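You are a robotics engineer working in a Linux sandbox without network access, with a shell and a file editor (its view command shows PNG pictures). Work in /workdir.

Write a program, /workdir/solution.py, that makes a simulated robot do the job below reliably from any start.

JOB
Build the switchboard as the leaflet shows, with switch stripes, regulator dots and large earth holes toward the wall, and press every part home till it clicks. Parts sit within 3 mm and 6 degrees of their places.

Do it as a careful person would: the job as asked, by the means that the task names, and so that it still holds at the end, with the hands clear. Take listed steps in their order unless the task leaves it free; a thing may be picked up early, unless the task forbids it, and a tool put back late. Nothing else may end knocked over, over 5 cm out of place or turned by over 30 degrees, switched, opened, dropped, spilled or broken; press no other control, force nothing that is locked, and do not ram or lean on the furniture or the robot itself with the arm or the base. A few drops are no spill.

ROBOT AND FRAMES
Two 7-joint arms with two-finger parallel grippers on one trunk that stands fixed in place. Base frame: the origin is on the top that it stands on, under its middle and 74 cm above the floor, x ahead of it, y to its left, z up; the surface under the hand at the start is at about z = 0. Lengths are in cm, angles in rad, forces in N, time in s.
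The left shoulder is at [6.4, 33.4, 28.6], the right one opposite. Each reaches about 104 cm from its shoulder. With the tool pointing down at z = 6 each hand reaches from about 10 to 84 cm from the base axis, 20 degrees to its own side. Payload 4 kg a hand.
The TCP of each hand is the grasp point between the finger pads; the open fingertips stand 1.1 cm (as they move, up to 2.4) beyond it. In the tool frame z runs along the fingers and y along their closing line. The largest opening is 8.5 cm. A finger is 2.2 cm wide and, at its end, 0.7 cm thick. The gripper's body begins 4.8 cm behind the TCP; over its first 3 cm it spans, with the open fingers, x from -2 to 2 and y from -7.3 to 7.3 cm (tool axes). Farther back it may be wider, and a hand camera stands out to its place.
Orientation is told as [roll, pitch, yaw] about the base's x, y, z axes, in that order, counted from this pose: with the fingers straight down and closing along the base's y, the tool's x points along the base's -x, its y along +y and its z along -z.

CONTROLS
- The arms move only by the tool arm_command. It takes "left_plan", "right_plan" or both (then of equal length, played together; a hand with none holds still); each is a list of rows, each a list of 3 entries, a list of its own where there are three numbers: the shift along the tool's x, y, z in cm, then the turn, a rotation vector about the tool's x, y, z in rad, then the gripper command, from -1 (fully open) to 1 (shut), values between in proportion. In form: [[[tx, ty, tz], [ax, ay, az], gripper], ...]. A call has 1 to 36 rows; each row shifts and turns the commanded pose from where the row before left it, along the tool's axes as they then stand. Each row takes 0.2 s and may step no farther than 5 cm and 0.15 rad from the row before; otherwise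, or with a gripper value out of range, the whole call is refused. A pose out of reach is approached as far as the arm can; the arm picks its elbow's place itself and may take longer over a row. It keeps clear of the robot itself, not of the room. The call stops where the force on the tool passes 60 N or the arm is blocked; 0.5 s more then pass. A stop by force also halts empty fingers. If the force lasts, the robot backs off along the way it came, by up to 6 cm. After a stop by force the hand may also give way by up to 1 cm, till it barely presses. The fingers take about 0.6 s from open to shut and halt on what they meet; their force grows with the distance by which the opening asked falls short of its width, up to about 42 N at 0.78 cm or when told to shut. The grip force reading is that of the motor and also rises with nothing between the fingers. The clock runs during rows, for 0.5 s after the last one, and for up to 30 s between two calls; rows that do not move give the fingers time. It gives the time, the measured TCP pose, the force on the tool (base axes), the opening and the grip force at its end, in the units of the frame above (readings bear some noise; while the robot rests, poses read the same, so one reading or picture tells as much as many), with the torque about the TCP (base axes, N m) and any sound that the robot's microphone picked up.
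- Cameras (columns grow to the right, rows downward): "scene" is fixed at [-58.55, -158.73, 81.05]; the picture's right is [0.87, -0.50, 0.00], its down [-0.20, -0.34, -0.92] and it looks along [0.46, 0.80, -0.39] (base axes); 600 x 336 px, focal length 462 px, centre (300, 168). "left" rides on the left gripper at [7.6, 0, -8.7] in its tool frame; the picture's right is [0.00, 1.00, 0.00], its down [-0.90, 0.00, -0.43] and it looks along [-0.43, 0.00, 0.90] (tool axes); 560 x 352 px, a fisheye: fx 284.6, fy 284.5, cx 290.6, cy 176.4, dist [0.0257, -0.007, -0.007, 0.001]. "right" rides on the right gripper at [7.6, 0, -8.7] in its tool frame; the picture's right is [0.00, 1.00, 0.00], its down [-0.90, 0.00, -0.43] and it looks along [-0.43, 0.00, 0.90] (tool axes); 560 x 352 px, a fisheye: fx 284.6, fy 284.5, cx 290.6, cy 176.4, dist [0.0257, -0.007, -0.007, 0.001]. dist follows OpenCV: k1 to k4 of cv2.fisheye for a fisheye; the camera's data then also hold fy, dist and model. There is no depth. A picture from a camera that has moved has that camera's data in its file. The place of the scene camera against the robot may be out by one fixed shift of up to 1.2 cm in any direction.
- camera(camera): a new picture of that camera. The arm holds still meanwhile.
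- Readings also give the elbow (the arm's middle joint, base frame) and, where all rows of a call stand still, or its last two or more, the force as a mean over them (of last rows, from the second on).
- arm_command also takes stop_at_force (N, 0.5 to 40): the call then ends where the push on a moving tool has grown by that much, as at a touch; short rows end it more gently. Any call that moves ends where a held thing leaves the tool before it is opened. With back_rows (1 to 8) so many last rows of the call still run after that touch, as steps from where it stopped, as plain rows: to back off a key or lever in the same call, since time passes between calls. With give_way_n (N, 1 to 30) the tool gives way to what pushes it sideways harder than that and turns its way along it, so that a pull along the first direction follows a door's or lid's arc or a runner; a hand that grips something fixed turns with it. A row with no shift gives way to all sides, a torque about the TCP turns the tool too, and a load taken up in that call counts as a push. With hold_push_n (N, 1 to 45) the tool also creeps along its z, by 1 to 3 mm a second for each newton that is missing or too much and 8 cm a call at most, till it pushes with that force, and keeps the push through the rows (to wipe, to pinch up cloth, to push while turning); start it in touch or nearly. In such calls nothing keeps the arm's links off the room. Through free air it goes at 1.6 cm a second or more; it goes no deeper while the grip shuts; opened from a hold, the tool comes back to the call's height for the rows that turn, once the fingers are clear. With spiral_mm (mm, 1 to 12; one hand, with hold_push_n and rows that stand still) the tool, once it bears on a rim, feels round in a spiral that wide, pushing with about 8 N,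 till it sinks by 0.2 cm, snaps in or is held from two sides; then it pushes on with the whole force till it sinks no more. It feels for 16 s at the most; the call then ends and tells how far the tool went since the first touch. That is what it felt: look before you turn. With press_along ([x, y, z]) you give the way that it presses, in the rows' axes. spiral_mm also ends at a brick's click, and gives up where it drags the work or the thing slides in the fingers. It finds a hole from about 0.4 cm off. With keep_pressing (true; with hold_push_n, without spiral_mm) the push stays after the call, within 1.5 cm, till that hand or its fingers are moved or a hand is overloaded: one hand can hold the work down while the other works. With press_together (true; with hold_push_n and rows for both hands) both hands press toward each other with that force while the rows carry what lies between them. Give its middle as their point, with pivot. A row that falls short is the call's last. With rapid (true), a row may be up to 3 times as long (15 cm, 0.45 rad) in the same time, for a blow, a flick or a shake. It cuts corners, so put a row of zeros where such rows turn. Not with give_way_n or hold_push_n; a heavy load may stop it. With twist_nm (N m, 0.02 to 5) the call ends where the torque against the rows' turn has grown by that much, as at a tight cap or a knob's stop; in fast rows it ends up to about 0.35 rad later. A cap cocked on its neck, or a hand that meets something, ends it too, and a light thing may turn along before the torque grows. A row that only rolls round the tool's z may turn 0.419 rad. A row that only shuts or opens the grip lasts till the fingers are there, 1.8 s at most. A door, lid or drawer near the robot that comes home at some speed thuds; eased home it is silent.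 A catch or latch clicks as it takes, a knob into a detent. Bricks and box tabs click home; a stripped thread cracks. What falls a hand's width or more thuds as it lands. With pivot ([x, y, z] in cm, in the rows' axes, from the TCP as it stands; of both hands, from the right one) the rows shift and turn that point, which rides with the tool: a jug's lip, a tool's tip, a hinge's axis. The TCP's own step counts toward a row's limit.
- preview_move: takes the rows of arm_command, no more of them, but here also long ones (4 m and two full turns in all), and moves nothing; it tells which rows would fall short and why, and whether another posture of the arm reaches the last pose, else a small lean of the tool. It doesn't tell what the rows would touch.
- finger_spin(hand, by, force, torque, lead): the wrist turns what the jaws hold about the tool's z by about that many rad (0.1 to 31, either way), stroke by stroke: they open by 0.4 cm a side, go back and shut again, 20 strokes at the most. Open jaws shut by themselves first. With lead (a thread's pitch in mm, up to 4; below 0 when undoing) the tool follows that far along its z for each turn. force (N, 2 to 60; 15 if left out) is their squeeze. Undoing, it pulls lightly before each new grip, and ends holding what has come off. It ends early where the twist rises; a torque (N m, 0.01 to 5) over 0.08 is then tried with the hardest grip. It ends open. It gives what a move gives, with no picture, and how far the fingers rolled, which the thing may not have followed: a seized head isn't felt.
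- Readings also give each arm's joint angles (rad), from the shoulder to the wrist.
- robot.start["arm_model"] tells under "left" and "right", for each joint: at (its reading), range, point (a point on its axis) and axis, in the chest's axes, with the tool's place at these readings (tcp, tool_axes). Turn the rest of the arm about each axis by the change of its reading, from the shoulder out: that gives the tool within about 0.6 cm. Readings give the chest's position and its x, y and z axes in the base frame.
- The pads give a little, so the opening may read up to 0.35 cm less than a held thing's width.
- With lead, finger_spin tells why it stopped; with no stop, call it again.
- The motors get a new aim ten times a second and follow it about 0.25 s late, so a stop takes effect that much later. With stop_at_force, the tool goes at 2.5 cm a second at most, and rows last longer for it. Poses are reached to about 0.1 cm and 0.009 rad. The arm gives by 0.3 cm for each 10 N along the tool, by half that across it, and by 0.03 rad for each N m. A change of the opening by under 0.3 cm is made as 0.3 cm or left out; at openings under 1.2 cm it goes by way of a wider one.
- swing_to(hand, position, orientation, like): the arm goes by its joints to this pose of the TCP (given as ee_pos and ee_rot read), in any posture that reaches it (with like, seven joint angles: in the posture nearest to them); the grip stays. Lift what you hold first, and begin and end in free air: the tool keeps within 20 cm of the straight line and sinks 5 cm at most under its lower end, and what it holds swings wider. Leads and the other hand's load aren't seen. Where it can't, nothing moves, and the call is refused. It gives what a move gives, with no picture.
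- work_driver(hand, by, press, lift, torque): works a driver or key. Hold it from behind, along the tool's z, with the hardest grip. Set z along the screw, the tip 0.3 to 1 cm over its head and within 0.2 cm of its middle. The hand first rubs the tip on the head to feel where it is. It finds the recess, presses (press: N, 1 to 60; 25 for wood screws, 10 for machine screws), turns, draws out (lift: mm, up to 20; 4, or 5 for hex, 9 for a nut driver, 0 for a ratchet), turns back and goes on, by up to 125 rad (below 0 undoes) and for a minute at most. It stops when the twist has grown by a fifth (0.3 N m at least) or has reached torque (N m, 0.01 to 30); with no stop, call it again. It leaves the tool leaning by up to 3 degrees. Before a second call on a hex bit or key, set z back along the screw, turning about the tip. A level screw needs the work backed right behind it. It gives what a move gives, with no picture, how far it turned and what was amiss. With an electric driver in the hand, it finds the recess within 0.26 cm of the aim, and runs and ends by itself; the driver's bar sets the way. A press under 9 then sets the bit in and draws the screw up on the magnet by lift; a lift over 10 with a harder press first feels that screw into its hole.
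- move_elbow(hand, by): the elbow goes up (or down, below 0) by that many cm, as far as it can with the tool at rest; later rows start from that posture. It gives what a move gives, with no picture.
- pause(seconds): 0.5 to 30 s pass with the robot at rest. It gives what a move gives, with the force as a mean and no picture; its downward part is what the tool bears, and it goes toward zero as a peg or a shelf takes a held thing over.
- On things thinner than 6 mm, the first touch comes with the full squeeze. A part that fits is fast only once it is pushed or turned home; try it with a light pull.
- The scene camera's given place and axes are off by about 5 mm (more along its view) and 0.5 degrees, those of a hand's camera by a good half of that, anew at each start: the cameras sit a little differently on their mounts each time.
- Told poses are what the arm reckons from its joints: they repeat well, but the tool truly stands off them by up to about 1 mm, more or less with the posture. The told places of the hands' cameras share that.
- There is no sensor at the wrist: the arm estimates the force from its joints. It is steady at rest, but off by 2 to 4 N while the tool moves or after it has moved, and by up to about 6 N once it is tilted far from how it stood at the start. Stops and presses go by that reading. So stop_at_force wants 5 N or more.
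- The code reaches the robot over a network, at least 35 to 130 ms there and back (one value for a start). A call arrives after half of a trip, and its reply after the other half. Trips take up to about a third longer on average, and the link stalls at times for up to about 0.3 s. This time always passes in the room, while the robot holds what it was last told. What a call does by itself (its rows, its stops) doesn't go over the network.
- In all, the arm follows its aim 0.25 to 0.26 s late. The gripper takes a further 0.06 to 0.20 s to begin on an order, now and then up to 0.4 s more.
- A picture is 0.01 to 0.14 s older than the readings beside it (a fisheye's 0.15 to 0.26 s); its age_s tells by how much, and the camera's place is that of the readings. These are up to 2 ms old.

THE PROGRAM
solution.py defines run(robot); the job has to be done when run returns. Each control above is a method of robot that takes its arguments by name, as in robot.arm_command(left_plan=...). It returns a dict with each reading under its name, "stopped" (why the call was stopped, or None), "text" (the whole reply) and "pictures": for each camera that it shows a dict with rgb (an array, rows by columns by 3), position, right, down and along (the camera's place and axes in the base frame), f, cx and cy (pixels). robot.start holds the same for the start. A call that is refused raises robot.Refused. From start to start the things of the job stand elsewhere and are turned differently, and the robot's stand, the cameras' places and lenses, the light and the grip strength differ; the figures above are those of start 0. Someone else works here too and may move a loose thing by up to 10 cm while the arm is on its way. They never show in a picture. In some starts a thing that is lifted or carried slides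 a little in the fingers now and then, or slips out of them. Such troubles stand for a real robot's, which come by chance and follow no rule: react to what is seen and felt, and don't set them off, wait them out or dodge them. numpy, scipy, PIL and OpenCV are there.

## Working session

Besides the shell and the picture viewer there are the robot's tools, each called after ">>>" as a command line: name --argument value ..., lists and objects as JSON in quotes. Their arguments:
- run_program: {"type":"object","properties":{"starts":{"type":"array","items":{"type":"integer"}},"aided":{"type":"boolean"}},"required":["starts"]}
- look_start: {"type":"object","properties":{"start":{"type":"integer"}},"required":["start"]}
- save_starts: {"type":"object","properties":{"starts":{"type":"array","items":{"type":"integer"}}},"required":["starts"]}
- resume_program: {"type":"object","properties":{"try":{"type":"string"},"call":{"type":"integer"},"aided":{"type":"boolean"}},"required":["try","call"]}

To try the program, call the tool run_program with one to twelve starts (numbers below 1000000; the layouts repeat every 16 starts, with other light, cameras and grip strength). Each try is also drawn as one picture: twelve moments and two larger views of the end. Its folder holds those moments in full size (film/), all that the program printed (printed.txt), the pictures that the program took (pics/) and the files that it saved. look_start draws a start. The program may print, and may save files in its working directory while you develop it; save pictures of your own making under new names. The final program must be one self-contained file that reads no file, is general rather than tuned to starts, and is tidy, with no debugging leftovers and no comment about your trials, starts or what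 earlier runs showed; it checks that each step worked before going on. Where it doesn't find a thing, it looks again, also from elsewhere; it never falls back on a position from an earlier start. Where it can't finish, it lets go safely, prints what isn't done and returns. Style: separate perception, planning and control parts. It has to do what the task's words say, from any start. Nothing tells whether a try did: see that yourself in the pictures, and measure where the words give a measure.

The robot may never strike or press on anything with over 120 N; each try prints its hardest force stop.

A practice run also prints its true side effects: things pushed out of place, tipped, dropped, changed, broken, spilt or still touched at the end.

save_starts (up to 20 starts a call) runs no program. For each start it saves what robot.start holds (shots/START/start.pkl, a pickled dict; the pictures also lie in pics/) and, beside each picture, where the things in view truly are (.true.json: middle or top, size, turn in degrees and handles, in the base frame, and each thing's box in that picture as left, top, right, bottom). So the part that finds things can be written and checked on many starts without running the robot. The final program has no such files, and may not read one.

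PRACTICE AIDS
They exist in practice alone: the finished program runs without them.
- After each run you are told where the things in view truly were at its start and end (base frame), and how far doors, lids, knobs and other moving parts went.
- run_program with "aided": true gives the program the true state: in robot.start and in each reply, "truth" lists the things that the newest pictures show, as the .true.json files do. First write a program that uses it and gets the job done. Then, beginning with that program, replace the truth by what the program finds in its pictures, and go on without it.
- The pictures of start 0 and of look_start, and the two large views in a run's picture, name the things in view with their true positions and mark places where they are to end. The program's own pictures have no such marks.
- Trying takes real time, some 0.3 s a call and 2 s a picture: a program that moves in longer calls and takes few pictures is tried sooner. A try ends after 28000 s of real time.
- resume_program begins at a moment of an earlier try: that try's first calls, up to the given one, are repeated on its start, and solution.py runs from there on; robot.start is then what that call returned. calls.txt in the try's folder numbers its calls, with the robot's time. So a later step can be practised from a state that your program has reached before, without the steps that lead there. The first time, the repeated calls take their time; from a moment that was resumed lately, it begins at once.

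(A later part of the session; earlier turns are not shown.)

```bash
cd /workdir; cat src/g_space.py src/i_arm.py; cat dev/debug.py dev/x_drop.py dev/build.py
```

```text
# ======================================================================================
# Planning: room to move
# ======================================================================================

HOVER = 7.0
AMPLE = 4.0
TUCKED = np.array([[0, -0.05, 0, 1.25, 0, 1.9, 0], [0, -0.3, 0, 1.25, 0, 1.9, 0]])


def carried(tools, balls):
    """Balls that ride with the tool, for each tool pose."""
    centres = balls[:, :3] @ np.swapaxes(tools[..., :3, :3], -1, -2) + tools[..., None, :3, 3]
    return np.concatenate([centres, np.broadcast_to(balls[:, 3:], centres.shape[:-1] + (1,))], -1)


def lowest(balls):
    return (balls[..., 2] - balls[..., 3]).min(-1)


def cheapest_path(costs, true_cost):
    """The steps from node 0 to node 1, or None. The hopeful costs are corrected as steps come into question."""
    checked = set()
    while len(checked) < 800:
        total, before = dijkstra(costs, indices=0, return_predecessors=True)
        if not np.isfinite(total[1]):
            break
        steps = [(before[1], 1)]
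        while steps[0][0] != 0:
            steps.insert(0, (before[steps[0][0]], steps[0][0]))
        if checked.issuperset(steps):
            return steps
        for a, b in set(steps) - checked:
            costs[a, b] = costs[b, a] = true_cost(a, b)
            checked |= {(a, b), (b, a)}
    return None


@dataclass
class Station:
    """A tool pose that an arm can come down to, with the posture from which it does so."""
    side: str
    tool: np.ndarray
    hover: np.ndarray
    joints: np.ndarray
    cost: float
    index: int


class Space:
    """The room that one arm has among boxes and balls."""

    def __init__(self, side, kinematics, boxes, *balls):
        self.side, self.kinematics, self.balls = side, kinematics, np.concatenate([MAST_BALLS, *balls])
        self.boxes = [(box, box.corners().min(0), box.corners().max(0)) for box in MAST_BOXES + boxes]

    def gap(self, balls, own_column=False):
        """For each set of balls its distance from the things in the room, up to AMPLE."""
        centres, radii = balls[..., :3].reshape(-1, 3), balls[..., 3].reshape(-1)
        gaps = np.full(len(radii), AMPLE)
        bottoms, reach = centres[:, 2] - radii, AMPLE + radii.max(initial=0)
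        low, high = centres.min(0, initial=np.inf) - reach, centres.max(0, initial=-np.inf) + reach
        for box, box_low, box_high in self.boxes:
            if (box_low < high).all() and (box_high > low).all():
                near = np.flatnonzero(bottoms < box_high[2] + AMPLE)
                gaps[near] = np.minimum(gaps[near], box.distance(centres[near]) - radii[near])
        others = np.concatenate([self.balls, self.kinematics.column]) if own_column else self.balls
        others = others[((others[:, :3] + others[:, 3:] > low) & (others[:, :3] - others[:, 3:] < high)).all(1)]
        if len(others):
            gaps = np.minimum(gaps, (cdist(centres, others[:, :3]) - others[:, 3]).min(1) - radii - 0.7)
        return gaps.reshape(balls.shape[:-1]).min(-1)

    def arm_gap(self, joints, hand):
        """The gap around the links, and between the upper arm and the hand."""
        elbow, wrist, tool = self.kinematics.forward(joints)
        balls = carried(tool, hand)
        own = line_distance(balls[..., :3], self.kinematics.shoulder, elbow[..., None, :]) - balls[..., 3]
        return np.minimum(self.gap(self.kinematics.links(elbow, wrist)), own.min(-1) - LINK_RADIUS) - 1

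    def clearance(self, joints, hand):
        balls = carried(self.kinematics.forward(joints)[2], hand)
        return np.minimum.reduce([self.gap(balls, True), lowest(balls), self.arm_gap(joints, hand)])

    def stations(self, tools, hand, start, extra=0.0, away=HOVER * Z):
        """The tool poses that can be reached in a straight line from this far away, cheapest first."""
        hovers = shifted(tools, away)
        (joints, cost), (above, cost_above) = self.kinematics.postures(tools), self.kinematics.postures(hovers)
        cost = np.where(np.abs(above - joints).max(-1) < 0.7, np.maximum(cost, cost_above), np.inf)
        wrists = tools[:, :3, 3] - self.kinematics.hand_length * tools[:, :3, 2]
        across = ramp(wrists[:, 0], 20, 0) * ramp(wrists[:, 1] * np.sign(self.kinematics.shoulder[1]), 20, 5)
        cost = 3 * cost + swing_time(start, above) + (extra + 25 * across)[:, None]
        rows = np.flatnonzero(np.isfinite(cost).any(1) & (lowest(carried(tools, hand)) > 0.15))
        way = np.stack([tools[rows] + share * (hovers - tools)[rows] for share in (0, 0.25, 0.55, 1)])
        gaps = self.gap(carried(way, hand), True).min(0)
        rows, gaps = rows[gaps > 0.15], gaps[gaps > 0.15]
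        choices = np.argsort(cost[rows], 1)[:, :4]
        pairs = rows[:, None], choices
        arm_gaps = self.arm_gap(np.stack([joints[pairs], above[pairs]]), hand).min(0)
        cost = cost[pairs] + np.where(arm_gaps > 0.15, 12 * ramp(arm_gaps, 2.5, 0), np.inf)
        cost += (30 * ramp(gaps, 1.0, 0) + 6 * ramp(gaps, 3, 0))[:, None]
        found = [Station(self.side, tools[row], hovers[row], above[row, choice[costs.argmin()]], costs.min(), row)
                 for row, choice, costs in zip(rows, choices, cost) if np.isfinite(costs.min())]
        return sorted(found, key=lambda station: station.cost)

    def nearest_postures(self, tools, like):
        joints, cost = self.kinematics.postures(tools)
        distance = np.abs(joints - like[:, None]).sum(-1) + 0.2 * cost
        return joints[np.arange(len(tools)), distance.argmin(1)][np.isfinite(distance.min(1))]

    def detours(self, start, goal):
        """Postures that may lead round what lies between two others."""
        share = np.linspace(0, 1, 5)[:, None]
        between = start + share * (goal - start)
        tools = self.kinematics.forward(between)[2]
        tools[:, :3, 3] = tools[0, :3, 3] + share * (tools[-1, :3, 3] - tools[0, :3, 3])
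        inward = unit((self.kinematics.shoulder - tools[:, :3, 3]) * [1, 1, 0])
        shifts = [up * Z + back * inward for up, back in ((0, 0), (6, 0), (14, 0), (26, 0), (6, 12), (8, -12), (24, 14))]
        moved = [self.nearest_postures(shifted(tools, shift), between) for shift in shifts + [5 * Z + 14 * X]]
        tucked = [np.where([0, 1, 1, 1, 1, 1, 0], tuck * self.kinematics.signs, between) for tuck in TUCKED]
        swung = [end + np.outer([-0.6, -0.3, 0.3, 0.6], np.eye(7)[0]) for end in (start, goal)]
        postures = np.concatenate([*moved, *tucked, *swung])
        postures = np.concatenate([postures, postures + np.random.normal(0, 0.25, postures.shape)])
        return np.clip(postures, self.kinematics.limits[0] + 0.1, self.kinematics.limits[1] - 0.1)

    def swing_cost(self, first, second, hand, surcharge, margin):
        """The cost of going straight by the joints; infinite where the arm would come too near to something."""
        count = int(np.abs(second - first) @ [70, 70, 40, 50, 25, 30, 10] / 3) + 3
        joints = np.linspace(first, second, count)
        points = self.kinematics.forward(joints)[2][:, :3, 3]
        way = np.r_[0, np.cumsum(np.linalg.norm(np.diff(points, axis=0), axis=1))]
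        clearance = self.clearance(joints, hand)
        wanted = np.minimum(clearance[0] + 0.08 * way, clearance[-1] + 0.08 * (way[-1] - way)) - 0.3
        if (clearance < np.minimum(wanted, margin)).any():
            return np.inf
        return swing_time(first, second) + float(surcharge(points)[1:] @ np.diff(way))

    def route(self, start, goal, hand, surcharge):
        """Postures to swing through; surcharge(points) tells how unwelcome each place of the tool is."""
        if self.swing_cost(start, goal, hand, surcharge, 2.5) < swing_time(start, goal) + 2:
            return self.short_swings(start, goal)
        for margin in (2.5, 2.0, 1.2, 0.8, 0.8):
            nodes = self.detours(start, goal)
            nodes = np.concatenate([[start, goal], nodes[self.clearance(nodes, hand) > margin]])
            path = cheapest_path(swing_time(nodes[:, None], nodes[None]),
                                 lambda a, b: self.swing_cost(nodes[a], nodes[b], hand, surcharge, margin))
            if path:
                return [joints for a, b in path for joints in self.short_swings(nodes[a], nodes[b])]
        raise Trouble("there is no clear way for the arm")

    def short_swings(self, first, second):
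        """Divides a swing until the tool keeps near the straight line in each piece."""
        points = self.kinematics.forward(np.linspace(first, second, 21))[2][:, :3, 3]
        straying = line_distance(points, points[0], points[-1] + 1e-6).max()
        if straying < 14 and points[:, 2].min() > min(points[0, 2], points[-1, 2]) - 3:
            return [second]
        middle = (first + second) / 2
        return self.short_swings(first, middle) + self.short_swings(middle, second)


# ======================================================================================
# Control
# ======================================================================================

class Refusal(Trouble):
    """The robot would not begin a move."""


class Arm:
    """Moves one arm and keeps its readings. Rows count from the aim, which is the commanded pose."""

    def __init__(self, robot, side, sounds):
        self.robot, self.side, self.sounds = robot, side, sounds
        self.kinematics = Kinematics(robot.start["arm_model"][side], np.array(robot.start["chest position"]))
        self.mount = np.eye(4)
        self.read(robot.start)
        self.aim, self.asked_opening = self.tool, WIDEST
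        self.blank = self.picture(robot.start)
        self.camera = inverse(self.tool) @ self.blank.frame

    def read(self, reply):
        side = self.side
        axes = Rotation.from_euler("xyz", reply[side + "_ee_rot"]).as_matrix() @ POINTING_DOWN
        self.tool, self.joints = pose(reply[side + "_ee_pos"], axes), np.array(reply[side + "_joint angles"])
        self.opening, self.push = reply[side + "_opening"], reply[side + "_ft_force"][2]
        self.sounds += re.findall("snap|pop", str(reply.get("heard")))

    def call(self, control, goal, **arguments):
        """Runs a control that moves toward the goal; tells whether it ran to its end."""
        try:
            reply = control(**arguments)
        except self.robot.Refused as refusal:
            raise Refusal(f"the {self.side} arm refused a move: {refusal}") from refusal
        self.read(reply)
        short = any("out of reach" in key for key in reply)
        self.aim = self.tool if short or reply["stopped"] else goal
        if short and pose_gap(self.tool, goal)[0] > 0.3:
            raise Trouble(f"the {self.side} arm fell short of its aim")
        return not reply["stopped"]

    def row(self, shift=np.zeros(3), spin=np.zeros(3)):
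        return [shift.tolist(), spin.tolist(), float(np.clip(1 - 2 * self.asked_opening / WIDEST, -1, 1))]

    def line(self, goal, step=4.0, **options):
        """Goes straight to the goal; tells whether nothing stopped it."""
        start, axes = self.aim, self.aim[:3, :3]
        shift, spin = goal[:3, 3] - start[:3, 3], turn_vector(axes.T @ goal[:3, :3])
        count = int(np.clip(np.ceil(max(np.linalg.norm(shift) / step, np.linalg.norm(spin) / 0.12)), 1, 36))
        rows = []
        for _ in range(count):
            rows.append(self.row(axes.T @ shift / count, spin / count))
            axes = axes @ turn(spin / count)
        done = self.call(self.robot.arm_command, goal, **{self.side + "_plan": rows}, **options)
        if not done and np.linalg.norm(shift) > 0.1:
            way = unit(shift) * (unit(shift) @ (self.tool - start)[:3, 3])
            self.aim = pose(start[:3, 3] + way, goal[:3, :3] if np.linalg.norm(spin) < 0.01 else self.tool[:3, :3])
        return done

    def feel(self, goal, force, step=0.4):
        """Goes slowly to the goal; tells whether it got there without meeting this force."""
        return self.line(goal, step, stop_at_force=force)

    def seek(self, force):
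        """Feels round for a hole under what the tool holds, and pushes that down into it."""
        self.call(self.robot.arm_command, self.aim, **{self.side + "_plan": [self.row()] * 2},
                  hold_push_n=force, spiral_mm=3, press_along=(-self.aim[2, :3]).tolist())
        self.aim = self.tool

    def back_off(self, goal):
        """Goes straight to the goal, though the fingers report on the way that they are empty now."""
        if not self.line(goal) and not self.line(goal):
            raise Trouble(f"the {self.side} hand is caught")

    def grip(self, opening):
        if opening != self.asked_opening:
            self.asked_opening = opening
            self.line(self.aim)

    def swing(self, joints, tool=None, splits=3):
        """Goes by the joints; where the robot will not do that in one piece, in shorter ones or in a line."""
        tool = self.kinematics.forward(joints)[2] if tool is None else tool
        with warnings.catch_warnings(action="ignore"):
            angles = Rotation.from_matrix(tool[:3, :3] @ POINTING_DOWN).as_euler("xyz")
        try:
            return self.call(self.robot.swing_to, tool, hand=self.side, position=tool[:3, 3].tolist(),
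                             orientation=angles.tolist(), like=joints.tolist())
        except Refusal:
            if splits == 0:
                return self.line(tool)
            return self.swing((self.joints + joints) / 2, None, splits - 1) and self.swing(joints, tool, splits - 1)

    def ease(self):
        """Takes the aim up to where the tool is, so that it no longer pushes."""
        lag = self.tool[2, 3] - self.aim[2, 3]
        if lag > 0.15:
            self.line(shifted(self.aim, (lag - 0.08) * Z))

    def picture(self, reply):
        picture = Picture.from_reply(reply["pictures"][self.side], self.mount)
        picture.hide(finger_boxes(self.tool, self.opening), 0.12)
        return picture

    def look(self):
        self.read(self.robot.pause(seconds=0.5))
        return self.picture(self.robot.camera(camera=self.side))


# ---------------- development wrapper ----------------
import pickle, time, io, os, traceback, functools
np.set_printoptions(precision=2, suppress=True, linewidth=200)
DBG = dict(t=0.0, n=0, pic=0, truth=None, job=None)
import builtins
def _log(*a):
    with open('log.txt', 'a') as f: builtins.print(f"{DBG['t']:6.1f} #{DBG['n']}", *a, file=f)
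def print(*a):
    _log('!!', *a); builtins.print(f"#{DBG['n']}", str(a[0])[:110])
def _named():
    N = {k: v for k, v in globals().items() if isinstance(v, (type, Kind)) and getattr(v, '__module__', None) == Job.__module__}
    N.update({f'seat{i}': s for i, s in enumerate(SEATS)}); return N
def dbg_dump(obj, name, robot=None):
    ids = {id(v): k for k, v in _named().items()}
    class P(pickle.Pickler):
        def persistent_id(s, o): return 'robot' if isinstance(o, Spy) else ids.get(id(o))
    with open(name, 'wb') as f: P(f).dump(obj)
def dbg_load(name, robot=None):
    N = _named(); N['robot'] = robot
    class U(pickle.Unpickler):
        def persistent_load(s, k): return N[k]
    return U(open(name, 'rb')).load()
class Spy:
    def __init__(s, r): s.r = r; s.start = r.start; s.Refused = r.Refused
    def __getattr__(s, name):
        def f(**k):
            try: rep = getattr(s.r, name)(**k)
            except s.r.Refused as e: _log('REFUSED', name, str(e)[:100], np.array(k.get('like', []))); raise
            DBG['text'] = rep.get('text', ''); DBG['n'] += 1; DBG['t'] = rep.get('t', DBG['t'])
            if DBG['t'] > DBG.get('limit', 2800): _log('TIME LIMIT'); builtins.print('TIME LIMIT'); raise SystemExit
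            if name == 'camera': DBG['truth'] = rep.get('truth'); DBG['raw'] = rep['pictures']
            odd = {a: str(b)[:150] for a, b in rep.items() if b is not None and not a.startswith(('left_', 'right_', 'chest', 'text', 'truth', 'pictures', 'left joints', 'right joints', 'stopped in', 'taken', 'stops so far')) and a != 't'}
            if odd and not (list(odd) == ['stopped'] and 'stop_at_force' in k and 'left the' not in odd['stopped']): _log('  ~', name, odd)
            return rep
        return f
def _things():
    T = DBG['truth']; return [] if T is None else T['things'] if isinstance(T, dict) else T
def _near(p):
    T = _things()
    if not T: return ''
    t = min(T, key=lambda t: np.linalg.norm(np.array(t['centre']) - p)); return f"| true {t['name'][:11]} d={np.array(t['centre']) - p} yaw {t['yaw']} tilt {t['tilt']}"
def _tilt(T): return round(np.degrees(np.arctan2(T[2, 0], -T[2, 2])))
def _wrap(cls, name, after=None, before=None):
    f = getattr(cls, name) if cls else globals()[name]
    @functools.wraps(f)
    def g(*a, **k):
        if before: before(*a, **k)
        r = f(*a, **k)
        if after: after(r, *a, **k)
        return r
    setattr(cls, name, g) if cls else globals().__setitem__(name, g)
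def _pic(r, job):
    DBG['pic'] += 1; a = job.arm; raw = DBG['raw'][a.side]
    dbg_dump(dict(raw=raw, mount=a.mount, tool=a.tool, opening=a.opening, robot=r.robot, truth=_things(), load=job.load, side=a.side, boards=job.scene.boards,
                  parts=job.scene.parts, seated=job.scene.seated, leaflet=job.scene.leaflet, rest=job.scene.cover_rest), f"p{DBG['n']:04d}.pkl")
_wrap(Job, 'take_picture', _pic)
_wrap(Job, 'retry', before=lambda job, *a, **k: DBG.update(job=job))
_wrap(Job, 'get_clear', before=lambda job: dbg_dump(job, f"t{DBG['n']:04d}.pkl"))
_wrap(None, 'calibrate', lambda r, P, *a: _log('calibrate', len(P), r[0][:3, 3], round(np.degrees(yaw_of(r[0])), 2), r[1][:3, 3], np.degrees(turn_vector(r[1][:3, :3])), round(r[2], 2)))
def _inventory(r, job, *a):
    if DBG.get('inv') == DBG['pic'] or (a[1] == 10 and not any(job.scene.spare(s.kind) for s in SEATS)): return
    DBG['inv'] = DBG['pic']
    _log('survey', len(job.scene.parts), 'parts; spare', {k.name: job.scene.spare(k) for k in SMALL_KINDS + [COVER] if job.scene.spare(k)}, 'clutter', [place(inverse(job.scene.ground), b.frame[:3, 3])[:2].round().tolist() for b in job.scene.clutter])
_wrap(Job, 'survey', _inventory)
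def _fill(job, seat):
    i = SEATS.index(seat); _log(f'=== seat {i} {seat.kind.name}'); dbg_dump((job, DBG['n'], i), f"s{DBG['n']:04d}.pkl")
_wrap(Job, 'fill', before=_fill)
def _take(job, m):
    p = m.part; d = sorted(p.doubts.values()) + [0]
    _log(f"take {m.pick.side[0]} {p.kind.name} at {p.centre} up {p.pose[2,2]:.2f} tilt {_tilt(m.pick.tool)} w {m.grasp.width:.1f}/{m.grasp.opening:.1f} cost {m.cost:.0f} doubt {d[1]:.1f} ->", 'seat' if m.goal.seating else m.goal.target[:2, 3], _tilt(m.goal.station.tool), _near(p.centre))
_wrap(Job, 'take', before=_take)
def _hold(r, pic, tool, kind, hold):
    c = kind.shape.centre; _log(f"  hold fit {r[1]:.2f} d {place(r[0], c) - place(hold, c)} rot {np.degrees(turn_vector(r[0][:3,:3] @ hold[:3,:3].T)).round(1)}", _near(place(tool @ r[0], c)))
_wrap(None, 'measure_hold', _hold)
_wrap(None, 'shows_seated', lambda r, pic, kind, home: _log(f"  seated {r}", _near(place(home, kind.shape.centre))))
_wrap(None, 'locate_stray', lambda r, P, T, S, kind, c: _log(f"  STRAY {kind.name} {len(P)} views at {c}:", r and (place(r[0], kind.shape.centre), 'tilt', round(np.degrees(np.arccos(r[0][2,2]))), round(r[1], 2), _near(place(r[0], kind.shape.centre)))))
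def _feel(r, arm, goal, force, *a):
    if force not in (10, 12) or not r: _log(f"  feel {force} {'ok' if r else 'STOP'} left {(arm.tool - goal)[:3,3]} push {arm.push}")
_wrap(Arm, 'feel', _feel)
_wrap(Arm, 'seek', lambda r, arm, f: _log('  seek', (arm.tool - DBG['seek'])[:3, 3], arm.push, DBG['text'][:0]), lambda arm, f: DBG.update(seek=arm.tool))
_wrap(Arm, 'back_off', lambda r, arm, g: np.linalg.norm((arm.tool - arm.aim)[:3, 3]) > 0.15 and _log('  OFF AIM', (arm.tool - arm.aim)[:3, 3]))
def _line(r, arm, goal, *a, **k):
    if arm.push > 12 and not k: _log(f"    push {arm.push} z {arm.tool[2,3]}")
_wrap(Arm, 'line', _line)
_wrap(Scene, 'lose', before=lambda s, p: _log('  lose', p.kind.name, p.centre))
_wrap(Job, 'look_from', lambda r, job, st: _log('  view', st.side[0], place(inverse(job.scene.ground), r.eye).round(), len(job.scene.parts)))
_run = run
def run(robot):
    spy = Spy(robot); t0 = time.process_time()
    try:
        if RESUME:
            job, DBG['n'], i = dbg_load(RESUME, spy); np.random.seed(1)
            try:
                for seat in SEATS[i:STOP]: job.retry(job.fill, seat, attempts=10)
            except (Trouble, DeadEnd) as e: _log('STOPPED', e)
            if STOP >= 16: job.finish()
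        else:
            if STOP < 16: _wrap(Job, 'fill', before=lambda job, seat: (_ for _ in ()).throw(SystemExit) if SEATS.index(seat) >= STOP else None)
            _run(spy)
    except SystemExit: pass
    except Exception: _log(traceback.format_exc()); builtins.print(traceback.format_exc()[-700:])
    _log('cpu', round(time.process_time() - t0))

_insert = Job.insert; DBG['limit'] = 3300; _done = set()
def _drop(job, goal, seat):
    i = SEATS.index(seat); a = job.arm; sc = job.scene
    key = int(abs(a.robot.start['left_ee_pos'][0] * 100)); rng = np.random.default_rng(key * 20 + i)
    if i in _done or rng.random() > (0.25 if i < 13 else 0.5 if i < 15 else 1): return _insert(job, goal, seat)
    _done.add(i); part, grasp = job.load; r = rng.random(); here = place(a.aim @ grasp.hold, part.kind.shape.centre)
    if i == 15: off = unit((sc.cover_rest[:3, 3] - here) * [1, 1, 0]) * rng.uniform(1, 22) + Z
    elif r < 0.25: off = np.r_[0, 0, -rng.uniform(0, 2)]
    elif r < 0.6: off = np.r_[rng.uniform(-5, 5, 2), 1]
    elif r < 0.8: off = (place(sc.board, [rng.uniform(-9, 9), rng.choice([-10.2, 10.2]), 0] if rng.random() < 0.5 else [rng.choice([-13.3, 13.3]), rng.uniform(-7, 7), 0]) - here) * [1, 1, 0]
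    else:
        want = flat_pose(*(sc.cover_rest[:2, 3] + rng.uniform(-7, 7, 2)), 3.5, 0)
        G = [g for y in np.arange(12) * 0.52 if (g := job.planner.goal_at(a.side, part, grasp, want @ flat_pose(0, 0, 0, y), False, a.joints))]
        if not G: return _insert(job, goal, seat)
        job.travel(min(G, key=lambda g: g.cost).station); off = np.r_[0, 0, -3.]
    a.line(shifted(a.aim, off)); job.load = None; a.grip(grasp.width + 0.8)
    a.line(shifted(a.aim, 3 * Z)); a.grip(WIDEST); job.take_picture()
    home = seat.pose(sc.board)
    T = [t for t in _things() if abs(t['size'][0] - (part.kind.shape.high[0] * 2)) < 0.3 and apart(t['centre'], a.tool[:3, 3]) < 20]
    T = [t for t in T if not any(np.linalg.norm(t['centre'] - p.centre) < 0.7 for p in sc.parts) and not any(np.linalg.norm(t['centre'] - place(s.pose(sc.board), s.kind.shape.centre)) < 0.4 for s in sc.seated)]
    _log('DROP', i, part.kind.name, round(r, 2), [(t['name'][:8], place(inverse(sc.ground), t['centre']).round(1).tolist(), t['tilt']) for t in T])
    sc.note_loss(a.tool[:3, 3]); dbg_dump((job, DBG['n'], i), f"d{DBG['n']:04d}.pkl")
    raise Trouble('dropped')
Job.insert = _drop
import sys,glob
src=''.join(open(f).read() for f in sorted(glob.glob('/workdir/src/*.py'),key=lambda f:f.split('/')[-1].split('_')[0]))
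a=dict(x.split('=') for x in sys.argv[1:] if '=' in x)
if 'final' not in sys.argv: src+=open('/workdir/dev/debug.py').read()+f"\nRESUME={a.get('resume','')!r}; STOP={a.get('stop',16)}\n"+(open(a['extra']).read() if 'extra' in a else '')
compile(src,'s','exec'); open('/workdir/solution.py','w').write(src); print(len(src.splitlines()),'lines')
```

```bash
cd /workdir; cat src/h_plan.py
```

```text
# ======================================================================================
# Planning: grasps, moves and views
# ======================================================================================

BITE = 0.75
SIGHT_LINE = unit(np.array([-0.3, 0, 0.95]))
SEAT_CLEARANCE = 3.0
SEATING_TILTS = np.radians([0, 10, -10, 20, -20])
TURNING_TILTS = np.radians([0, 10, -10, 20, -20, 28, -28, 35, -35, -42, 45, 52, 58])
CHANGE_OF_ARM = 14.0
ANYHOW = 3    # for a number of put-downs: into the open first, with no plan beyond that
# Searches in their order: put-downs on the way, cramped grasps, and the cost at which an earlier find will do.
SEARCHES = [(0, False, 25), (0, True, 50), (1, False, 65), (1, True, 100), (2, False, 115), (2, True, 160),
            (ANYHOW, True, np.inf)]


@dataclass
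class Grasp:
    hold: np.ndarray    # the part's pose in the tool's frame
    meant: np.ndarray   # the same, as it was planned
    width: float
    opening: float
    cost: float

    def hand(self):
        return hand_balls(self.opening, self.width)

    def tool_for(self, target):
        """The tool's pose with the part at this target, or a little higher to keep the fingers off the table."""
        tool = target @ inverse(self.hold)
        return shifted(tool, np.clip(0.22 - lowest(carried(tool, self.hand())), 0, 0.6) * Z)


@dataclass
class Goal:
    """Where a held part goes next: to its seat, or else to the table."""
    station: Station
    target: np.ndarray
    seating: bool
    cost: float


@dataclass
class Move:
    part: Part
    grasp: Grasp
    pick: Station
    goal: Goal

    @property
    def cost(self):
        return self.pick.cost + self.goal.cost


def manners_for(part, for_seating, cramped):
    """Variants of a grasp: spare opening, least height of the fingertips, lean, shift along the pads, and cost.

    For cramped places the fingers may also open less, stay higher, lean to one side or take the part off its middle.
    """
    manners = [(1.3, 0, 0, 0, 0)] + [(0.7, 0, 0, 0, 18)] * cramped
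    if for_seating:
        return manners
    if part.kind is COVER:
        return manners + [(1.0, 0, 0, shift, 20 + 8 * abs(shift)) for shift in np.arange(-9, 9.1, 1.5) if cramped]
    if part.stray:
        heights = np.maximum(place(part.pose, part.kind.grip_point)[2] + np.arange(-1.8, 2, 0.25), 0)
        manners = [(spare, height, 0, 0, cost) for spare, *_, cost in manners for height in np.unique(heights)]
    elif cramped and part.box.corners()[:, 2].max() > 2:
        manners += [(1.3, 1.25, 0, 0, 25), (0.7, 1.25, 0, 0, 40), (1.0, 0.8, 0.2, 0, 50), (1.0, 0.8, -0.2, 0, 50)]
    if cramped:
        manners += [(1.0, height, 0, shift, cost + 45) for spare, height, _, _, cost in manners if spare > 1
                    for shift in (-0.6, 0.6)]
    return manners


def grasps_of(part, for_seating, cramped):
    """Ways to take a part as it lies, each as (grasp, tool pose, way back from it)."""
    kind, result = part.kind, []
    shallow = for_seating or kind is COVER
    if for_seating and kind is not COVER and (part.stray or not part.upright):
        return result
    manners = manners_for(part, for_seating, cramped)
    frames = [part.pose @ alike for alike in kind.alike()] if for_seating or kind.symmetry == 0 else [part.pose]
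    for at, axis in itertools.product(frames, [1] if shallow else [1, 2] if kind.symmetry == 0 else [1, 0, 2]):
        if abs(at[2, axis]) > (0.72 if part.stray else 0.2):
            continue
        slant = turn_between(Z, at[:3, 2]) if shallow else turn_between(at[:3, axis] * [1, 1, 0], at[:3, axis])
        slant = slant if part.stray else np.eye(3)
        closing, width = at[:3, axis] @ slant, kind.grip_width(axis)
        point = place(at, kind.shape.centre if axis == 2 else kind.grip_point)
        yaws = np.arctan2(closing[1], closing[0]) + np.array([0.5, -0.5]) * np.pi
        for yaw, tilt, manner in itertools.product(yaws, SEATING_TILTS if shallow else TURNING_TILTS, manners):
            spare, height, lean, shift, cost = manner
            corner, ahead = 1.1 * abs(np.sin(tilt)), flat_pose(0, 0, 0, yaw)[:3, 0]
            depth = (BITE - corner) / np.cos(tilt) if shallow else 1.1
            lift = max(0, height + 0.25 - (point[2] - depth * np.cos(tilt) - corner))
            if kind is COVER and abs(place(inverse(at), point + shift * ahead)[0]) > 8:
                continue
            middle, back = pose(point, slant) @ pose(lift * Z + shift * ahead), pose((depth - fingertip(width)) * Z)
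            hold = inverse(middle @ pose(axes=tool_axes(yaw, tilt)) @ back) @ at
            tool = middle @ pose(axes=turn(lean * ahead) @ tool_axes(yaw, tilt)) @ back
            if part.stray and not shallow:
                bite = -kind.block.distance(place(inverse(hold), fingertip(width) * Z))
                if bite < 0.3:
                    continue
                cost += 70 * ramp(bite, 1.0, 0.3)
            cost += 330 * abs(tilt) if shallow else 6 * abs(tilt) + 15 * (axis == 2) + 30 * (1 - slant[2, 2])
            cost += 40 * sum(gap < 1.5 and angle < 0.2 for gap, angle in (pose_gap(tool, bad) for bad in part.failed))
            grasp = Grasp(hold, hold, width, width + spare, cost)
            result.append((grasp, tool, HOVER * slant[:, 2]))
            if cramped and abs(tilt) > 0.3 and not part.stray:
                result.append((replace(grasp, cost=cost + 10), tool, -HOVER * tool[:3, 2]))
    return result


def load_balls(kind, hold):
    """Points all over a held part, in the tool's frame."""
    low, high = kind.shape.low, kind.shape.high
    points = grid(*[np.linspace(a, b, 2 + int((b - a) / 4)) for a, b in zip(low, high)])
    return np.column_stack([place(hold, points), np.zeros(len(points))])


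class Planner:
    """Chooses what the arms do; it moves nothing."""

    def __init__(self, scene, arms):
        self.scene, self.arms = scene, arms
        self.active = None
        self.parked = {side: self.parking(side) for side in SIDES}

    def space(self, side, without=None, as_now=False):
        """The room for one arm, with the other arm parked, or as it stands now."""
        other = next(arm for arm in self.arms.values() if arm.side != side)
        joints = other.joints if as_now else self.parked[other.side]
        return Space(side, self.arms[side].kinematics, self.scene.obstacles(without, exact=True),
                     other.kinematics.balls(joints, other.opening))

    def parking(self, side):
        """A posture high over the arm's own base, turned away from the other arm."""
        kinematics = self.arms[side].kinematics
        postures = np.array([tuck + heading * np.eye(7)[0] for tuck in TUCKED for heading in np.linspace(-2, 2, 21)])
        postures *= kinematics.signs
        space = Space(side, kinematics, self.scene.obstacles())
        clearance = space.clearance(postures, hand_balls(WIDEST, 0) + [0, 0, 0, 5])
        elbow, wrist, _ = kinematics.forward(postures)
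        outward = np.sign(kinematics.shoulder[1]) * (elbow + 0.7 * wrist)[:, 1]
        return postures[np.argmax(10 * clearance + outward - 4 * np.abs(postures[:, 0]))]

    def route(self, side, goal, hand, loaded=False):
        def surcharge(points):
            return loaded * (0.5 * ~self.scene.over_table(points) + 0.006 * np.maximum(points[:, 2] - 16, 0))

        return self.space(side, as_now=True).route(self.arms[side].joints, goal, hand, surcharge)

    # ---- moving parts

    def next_move(self, parts, seat):
        """The first move of a good way to bring one of these parts to the seat, or None.

        Parts of another kind are only brought to the table.
        """
        starts = {side: arm.joints for side, arm in self.arms.items()}
        best = None
        for (stops, cramped, good_enough), part in itertools.product(SEARCHES, parts):
            if best and best.cost < good_enough:
                break
            if part.kind is seat.kind or stops == ANYHOW:
                move = self.best_move(part, seat, stops, starts, self.active, cramped)
                best = move if move and (not best or move.cost < best.cost) else best
        return best

    def picks(self, part, for_seating, cramped, starts, active):
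        """Each (grasp, station) from which an arm can take the part, cheapest first."""
        grasps, found = grasps_of(part, for_seating, cramped), []
        for side, opening in itertools.product(starts, {entry[0].opening for entry in grasps}):
            group, tools, aways = zip(*[entry for entry in grasps if entry[0].opening == opening])
            space, aways = self.space(side, part), np.array(aways)
            lifted = carried(np.array([[pose(share * away) for share in (0.3, 0.6)] for away in aways]),
                             load_balls(part.kind, part.pose))
            dragging = (aways[:, 2] < HOVER - 0.01) & (space.gap(lifted).min(1) < 0.3) & (not part.stray)
            extra = np.where(dragging, np.inf, [grasp.cost + CHANGE_OF_ARM * (side != active) for grasp in group])
            stations = space.stations(np.array(tools), group[0].hand(), starts[side], extra, aways)
            found += [(group[station.index], station) for station in stations]
        return sorted(found, key=lambda entry: entry[1].cost)

    def best_move(self, part, seat, stops, starts, active, cramped=False):
        """The best first move if the part is put down this many times on its way."""
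        moves = []
        for grasp, pick in self.picks(part, stops == 0, cramped, starts, active):
            if len(moves) >= max(1, 4 - stops - (stops > 1)) or any(pick.cost > move.cost for move in moves):
                break
            goal = self.best_goal(part, grasp, seat, stops, {**starts, pick.side: pick.joints}, pick.side)
            moves += [Move(part, grasp, pick, goal)] if goal else []
        return min(moves, key=lambda move: move.cost, default=None)

    def best_goal(self, part, grasp, seat, stops, starts, side):
        if stops == 0:
            return self.goal_at(side, part, grasp, seat.pose(self.scene.boards[side]), True, starts[side])
        places, goals = self.table_goals(side, part, grasp, starts[side], stops), []
        if stops == ANYHOW:
            return next((goal for goal in places if apart(goal.target[:3, 3], part.centre) > 6), None)
        for goal in places[:24 // stops ** 2]:
            there = replace(part, pose=goal.target, stray=False, failed=[])
            after = self.best_move(there, seat, stops - 1, {**starts, side: goal.station.joints}, side)
            goals += [replace(goal, cost=goal.cost + after.cost)] if after else []
            if len(goals) >= 7 - 3 * stops:
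                break
        return min(goals, key=lambda goal: goal.cost, default=None)

    def goal_at(self, side, part, grasp, target, seating, start):
        """The goal that brings the held part to this pose, or None."""
        lift = SEAT_CLEARANCE if seating else 0
        tool = shifted(grasp.tool_for(target), lift * Z)
        space = self.space(side, part)
        stations = space.stations(tool[None], grasp.hand(), start, away=(HOVER - lift) * Z)
        if stations and (seating or space.gap(load_balls(part.kind, target)) > 0.8):
            return Goal(stations[0], target, seating, stations[0].cost)
        return None

    def any_goal(self, side, part, grasp):
        """Some place for a held part that cannot go where it was meant to."""
        start = self.arms[side].joints
        goals = self.table_goals(side, part, grasp, start, 1) or self.table_goals(side, part, grasp, start, ANYHOW)
        goal = goals[0] if goals else self.goal_at(side, part, grasp, part.pose, False, start)
        if goal is None:
            raise Trouble(f"there is no room to set the {part.kind.name} down")
        return goal

    def table_goals(self, side, part, grasp, start, stops):
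        """Places on the table where the held part can be stood, cheapest first. At its last stop it stands upright."""
        kind, goals = part.kind, []
        rests = [rest for rest in kind.rests if stops == ANYHOW or rest[2, 2] > -0.5]
        for rest in rests[:1] if stops == 1 or kind is COVER else rests:
            tool = grasp.tool_for(rest)
            if abs(tool[2, 1]) > 0.15 or not -0.76 < np.arctan2(tool[2, 0], -tool[2, 2]) < 1.07:
                continue
            spots, costs = self.free_spots(part, self.arms[side].kinematics.shoulder)
            yaws = np.linspace(0, 2 * np.pi, 12, endpoint=False)
            places = np.array([flat_pose(*spot, yaw) for spot in spots for yaw in yaws]).reshape(-1, 4, 4)
            extra = np.repeat(costs, len(yaws)) + (200 if kind is COVER else 20)
            stations = self.space(side, part).stations(places @ tool, grasp.hand(), start, extra)
            goals += [Goal(station, places[station.index] @ rest, False, station.cost) for station in stations]
        goals.sort(key=lambda goal: goal.cost)
        rank = [sum(apart(goal.target[:3, 3], other.target[:3, 3]) < 3 for other in goals[:index])
                for index, goal in enumerate(goals[:150])]
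        return [goal for goal, count in zip(goals, rank) if count < 2]

    def free_spots(self, part, shoulder):
        """Some well spread points of bare table, and what each costs."""
        points, room = self.scene.room(part)
        room = room - np.linalg.norm(part.kind.shape.high[:2])
        reach = np.linalg.norm((points - shoulder)[:, :2], axis=1)
        cost = 10 * ramp(room, 6, 1.5) + 0.08 * np.linalg.norm((points - part.centre)[:, :2], axis=1)
        cost += 0.1 * np.linalg.norm((points - self.scene.board[:3, 3])[:, :2], axis=1) + 10 * ramp(abs(reach - 48), 14, 30)
        cost[(room < 1.5) | (reach > 88) | (reach < 16)] = np.inf
        spots, costs = [], []
        while len(spots) < 18 and np.isfinite(cost.min(initial=np.inf)):
            spots.append(points[cost.argmin()])
            costs.append(cost.min())
            cost[np.linalg.norm(points - spots[-1], axis=1) < 7] = np.inf
        return spots, costs

    def press_station(self, seat):
        """The station from which the fingertips press the part home, and their pose once it is home."""
        kind, offers = seat.kind, []
        beside = sum(np.sign(other.column - seat.column) for other in self.scene.seated if other.row == seat.row
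                     and abs(other.column - seat.column) < 1.6) * (kind.family == "narrow")
        quarters = [0, 2] if kind.family == "narrow" else range(4)
        yaws, tilts = grid(np.array(quarters) * np.pi / 2, SEATING_TILTS).T
        for side, arm in self.arms.items():
            at = seat.pose(self.scene.boards[side])
            point = place(at, (-0.15 * beside, 0, kind.press_height))
            tools = np.array([pose(point, tool_axes(yaw_of(at) + yaw, tilt))
                              @ pose((1.1 * np.sign(tilt), 0, -fingertip(kind.press_opening)))
                              for yaw, tilt in zip(yaws, tilts)])
            extra = 150 * np.abs(tilts) + 3 * CHANGE_OF_ARM * (side != self.active)
            stations = self.space(side).stations(shifted(tools, SEAT_CLEARANCE * Z), hand_balls(WIDEST, 0), arm.joints,
                                                 extra, (HOVER - SEAT_CLEARANCE) * Z)
            offers += [(station, tools[station.index]) for station in stations]
        if not offers:
            raise Trouble(f"no hand can press the {kind.name}")
        return min(offers, key=lambda offer: offer[0].cost)

    # ---- looking

    def view_stations(self, side, eyes, yaws, tilts, rise=0.0):
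        """Tool poses that put the camera at each of these points with each yaw and tilt, as far as possible."""
        arm = self.arms[side]
        tools = np.array([pose(eye, tool_axes(yaw, tilt)) @ pose(-arm.camera[:3, 3])
                          for eye, yaw, tilt in zip(eyes, yaws, tilts)])
        hand = hand_balls(WIDEST, WIDEST) + [0, 0, 0, 2]
        return self.space(side).stations(tools, hand, arm.joints, CHANGE_OF_ARM * (side != self.active), rise * Z)

    def views_of(self, side, point, yaws, distances, rise=0.0):
        """Stations from which the camera looks at the point, just past the fingers."""
        yaws, tilts, distances = grid(yaws, np.radians([0, 20, -15, 45]), distances).T
        eyes = [point - distance * tool_axes(yaw, tilt) @ SIGHT_LINE
                for yaw, tilt, distance in zip(yaws, tilts, distances)]
        extra = 15 * np.abs(tilts) + distances
        stations = [replace(station, cost=station.cost + extra[station.index])
                    for station in self.view_stations(side, eyes, yaws, tilts, rise)]
        return sorted(stations, key=lambda station: station.cost)

    def any_views(self, point, yaws, distances):
        stations = [station for side in SIDES for station in self.views_of(side, point, yaws, distances)]
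        return sorted(stations, key=lambda station: station.cost)

    def board_views(self, side, yaw):
        """Stations that look at the board from about this side, both from their hover and from close by."""
        centre = self.scene.board[:3, 3]
        return (self.views_of(side, centre, [yaw], (15, 19), 9)
                or self.views_of(side, centre, [yaw - 0.6, yaw, yaw + 0.6], (17, 24, 34), 6))

    def best_survey(self, sides):
        """The station that shows most of the unsearched table for its cost, and how many square cm it shows."""
        cells, weights = self.scene.unsearched_cells()
        places = grid(np.arange(-50, 51, 12.5), np.arange(-36, 37, 12), [36, 46], np.arange(8) * np.pi / 4, [0.1, 0.5])
        offers = [(0.0, 0.0, None)]
        for side in sides:
            arm = self.arms[side]
            stations = self.view_stations(side, place(self.scene.ground, places[:, :3]), places[:, 3], places[:, 4])
            for station in stations[:400]:
                area = weights @ self.scene.searchable(replace(arm.blank, frame=station.tool @ arm.camera), cells)
                offers.append((area / (station.cost + 15), area, station))
        return max(offers, key=lambda offer: offer[0])[:0:-1]
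```

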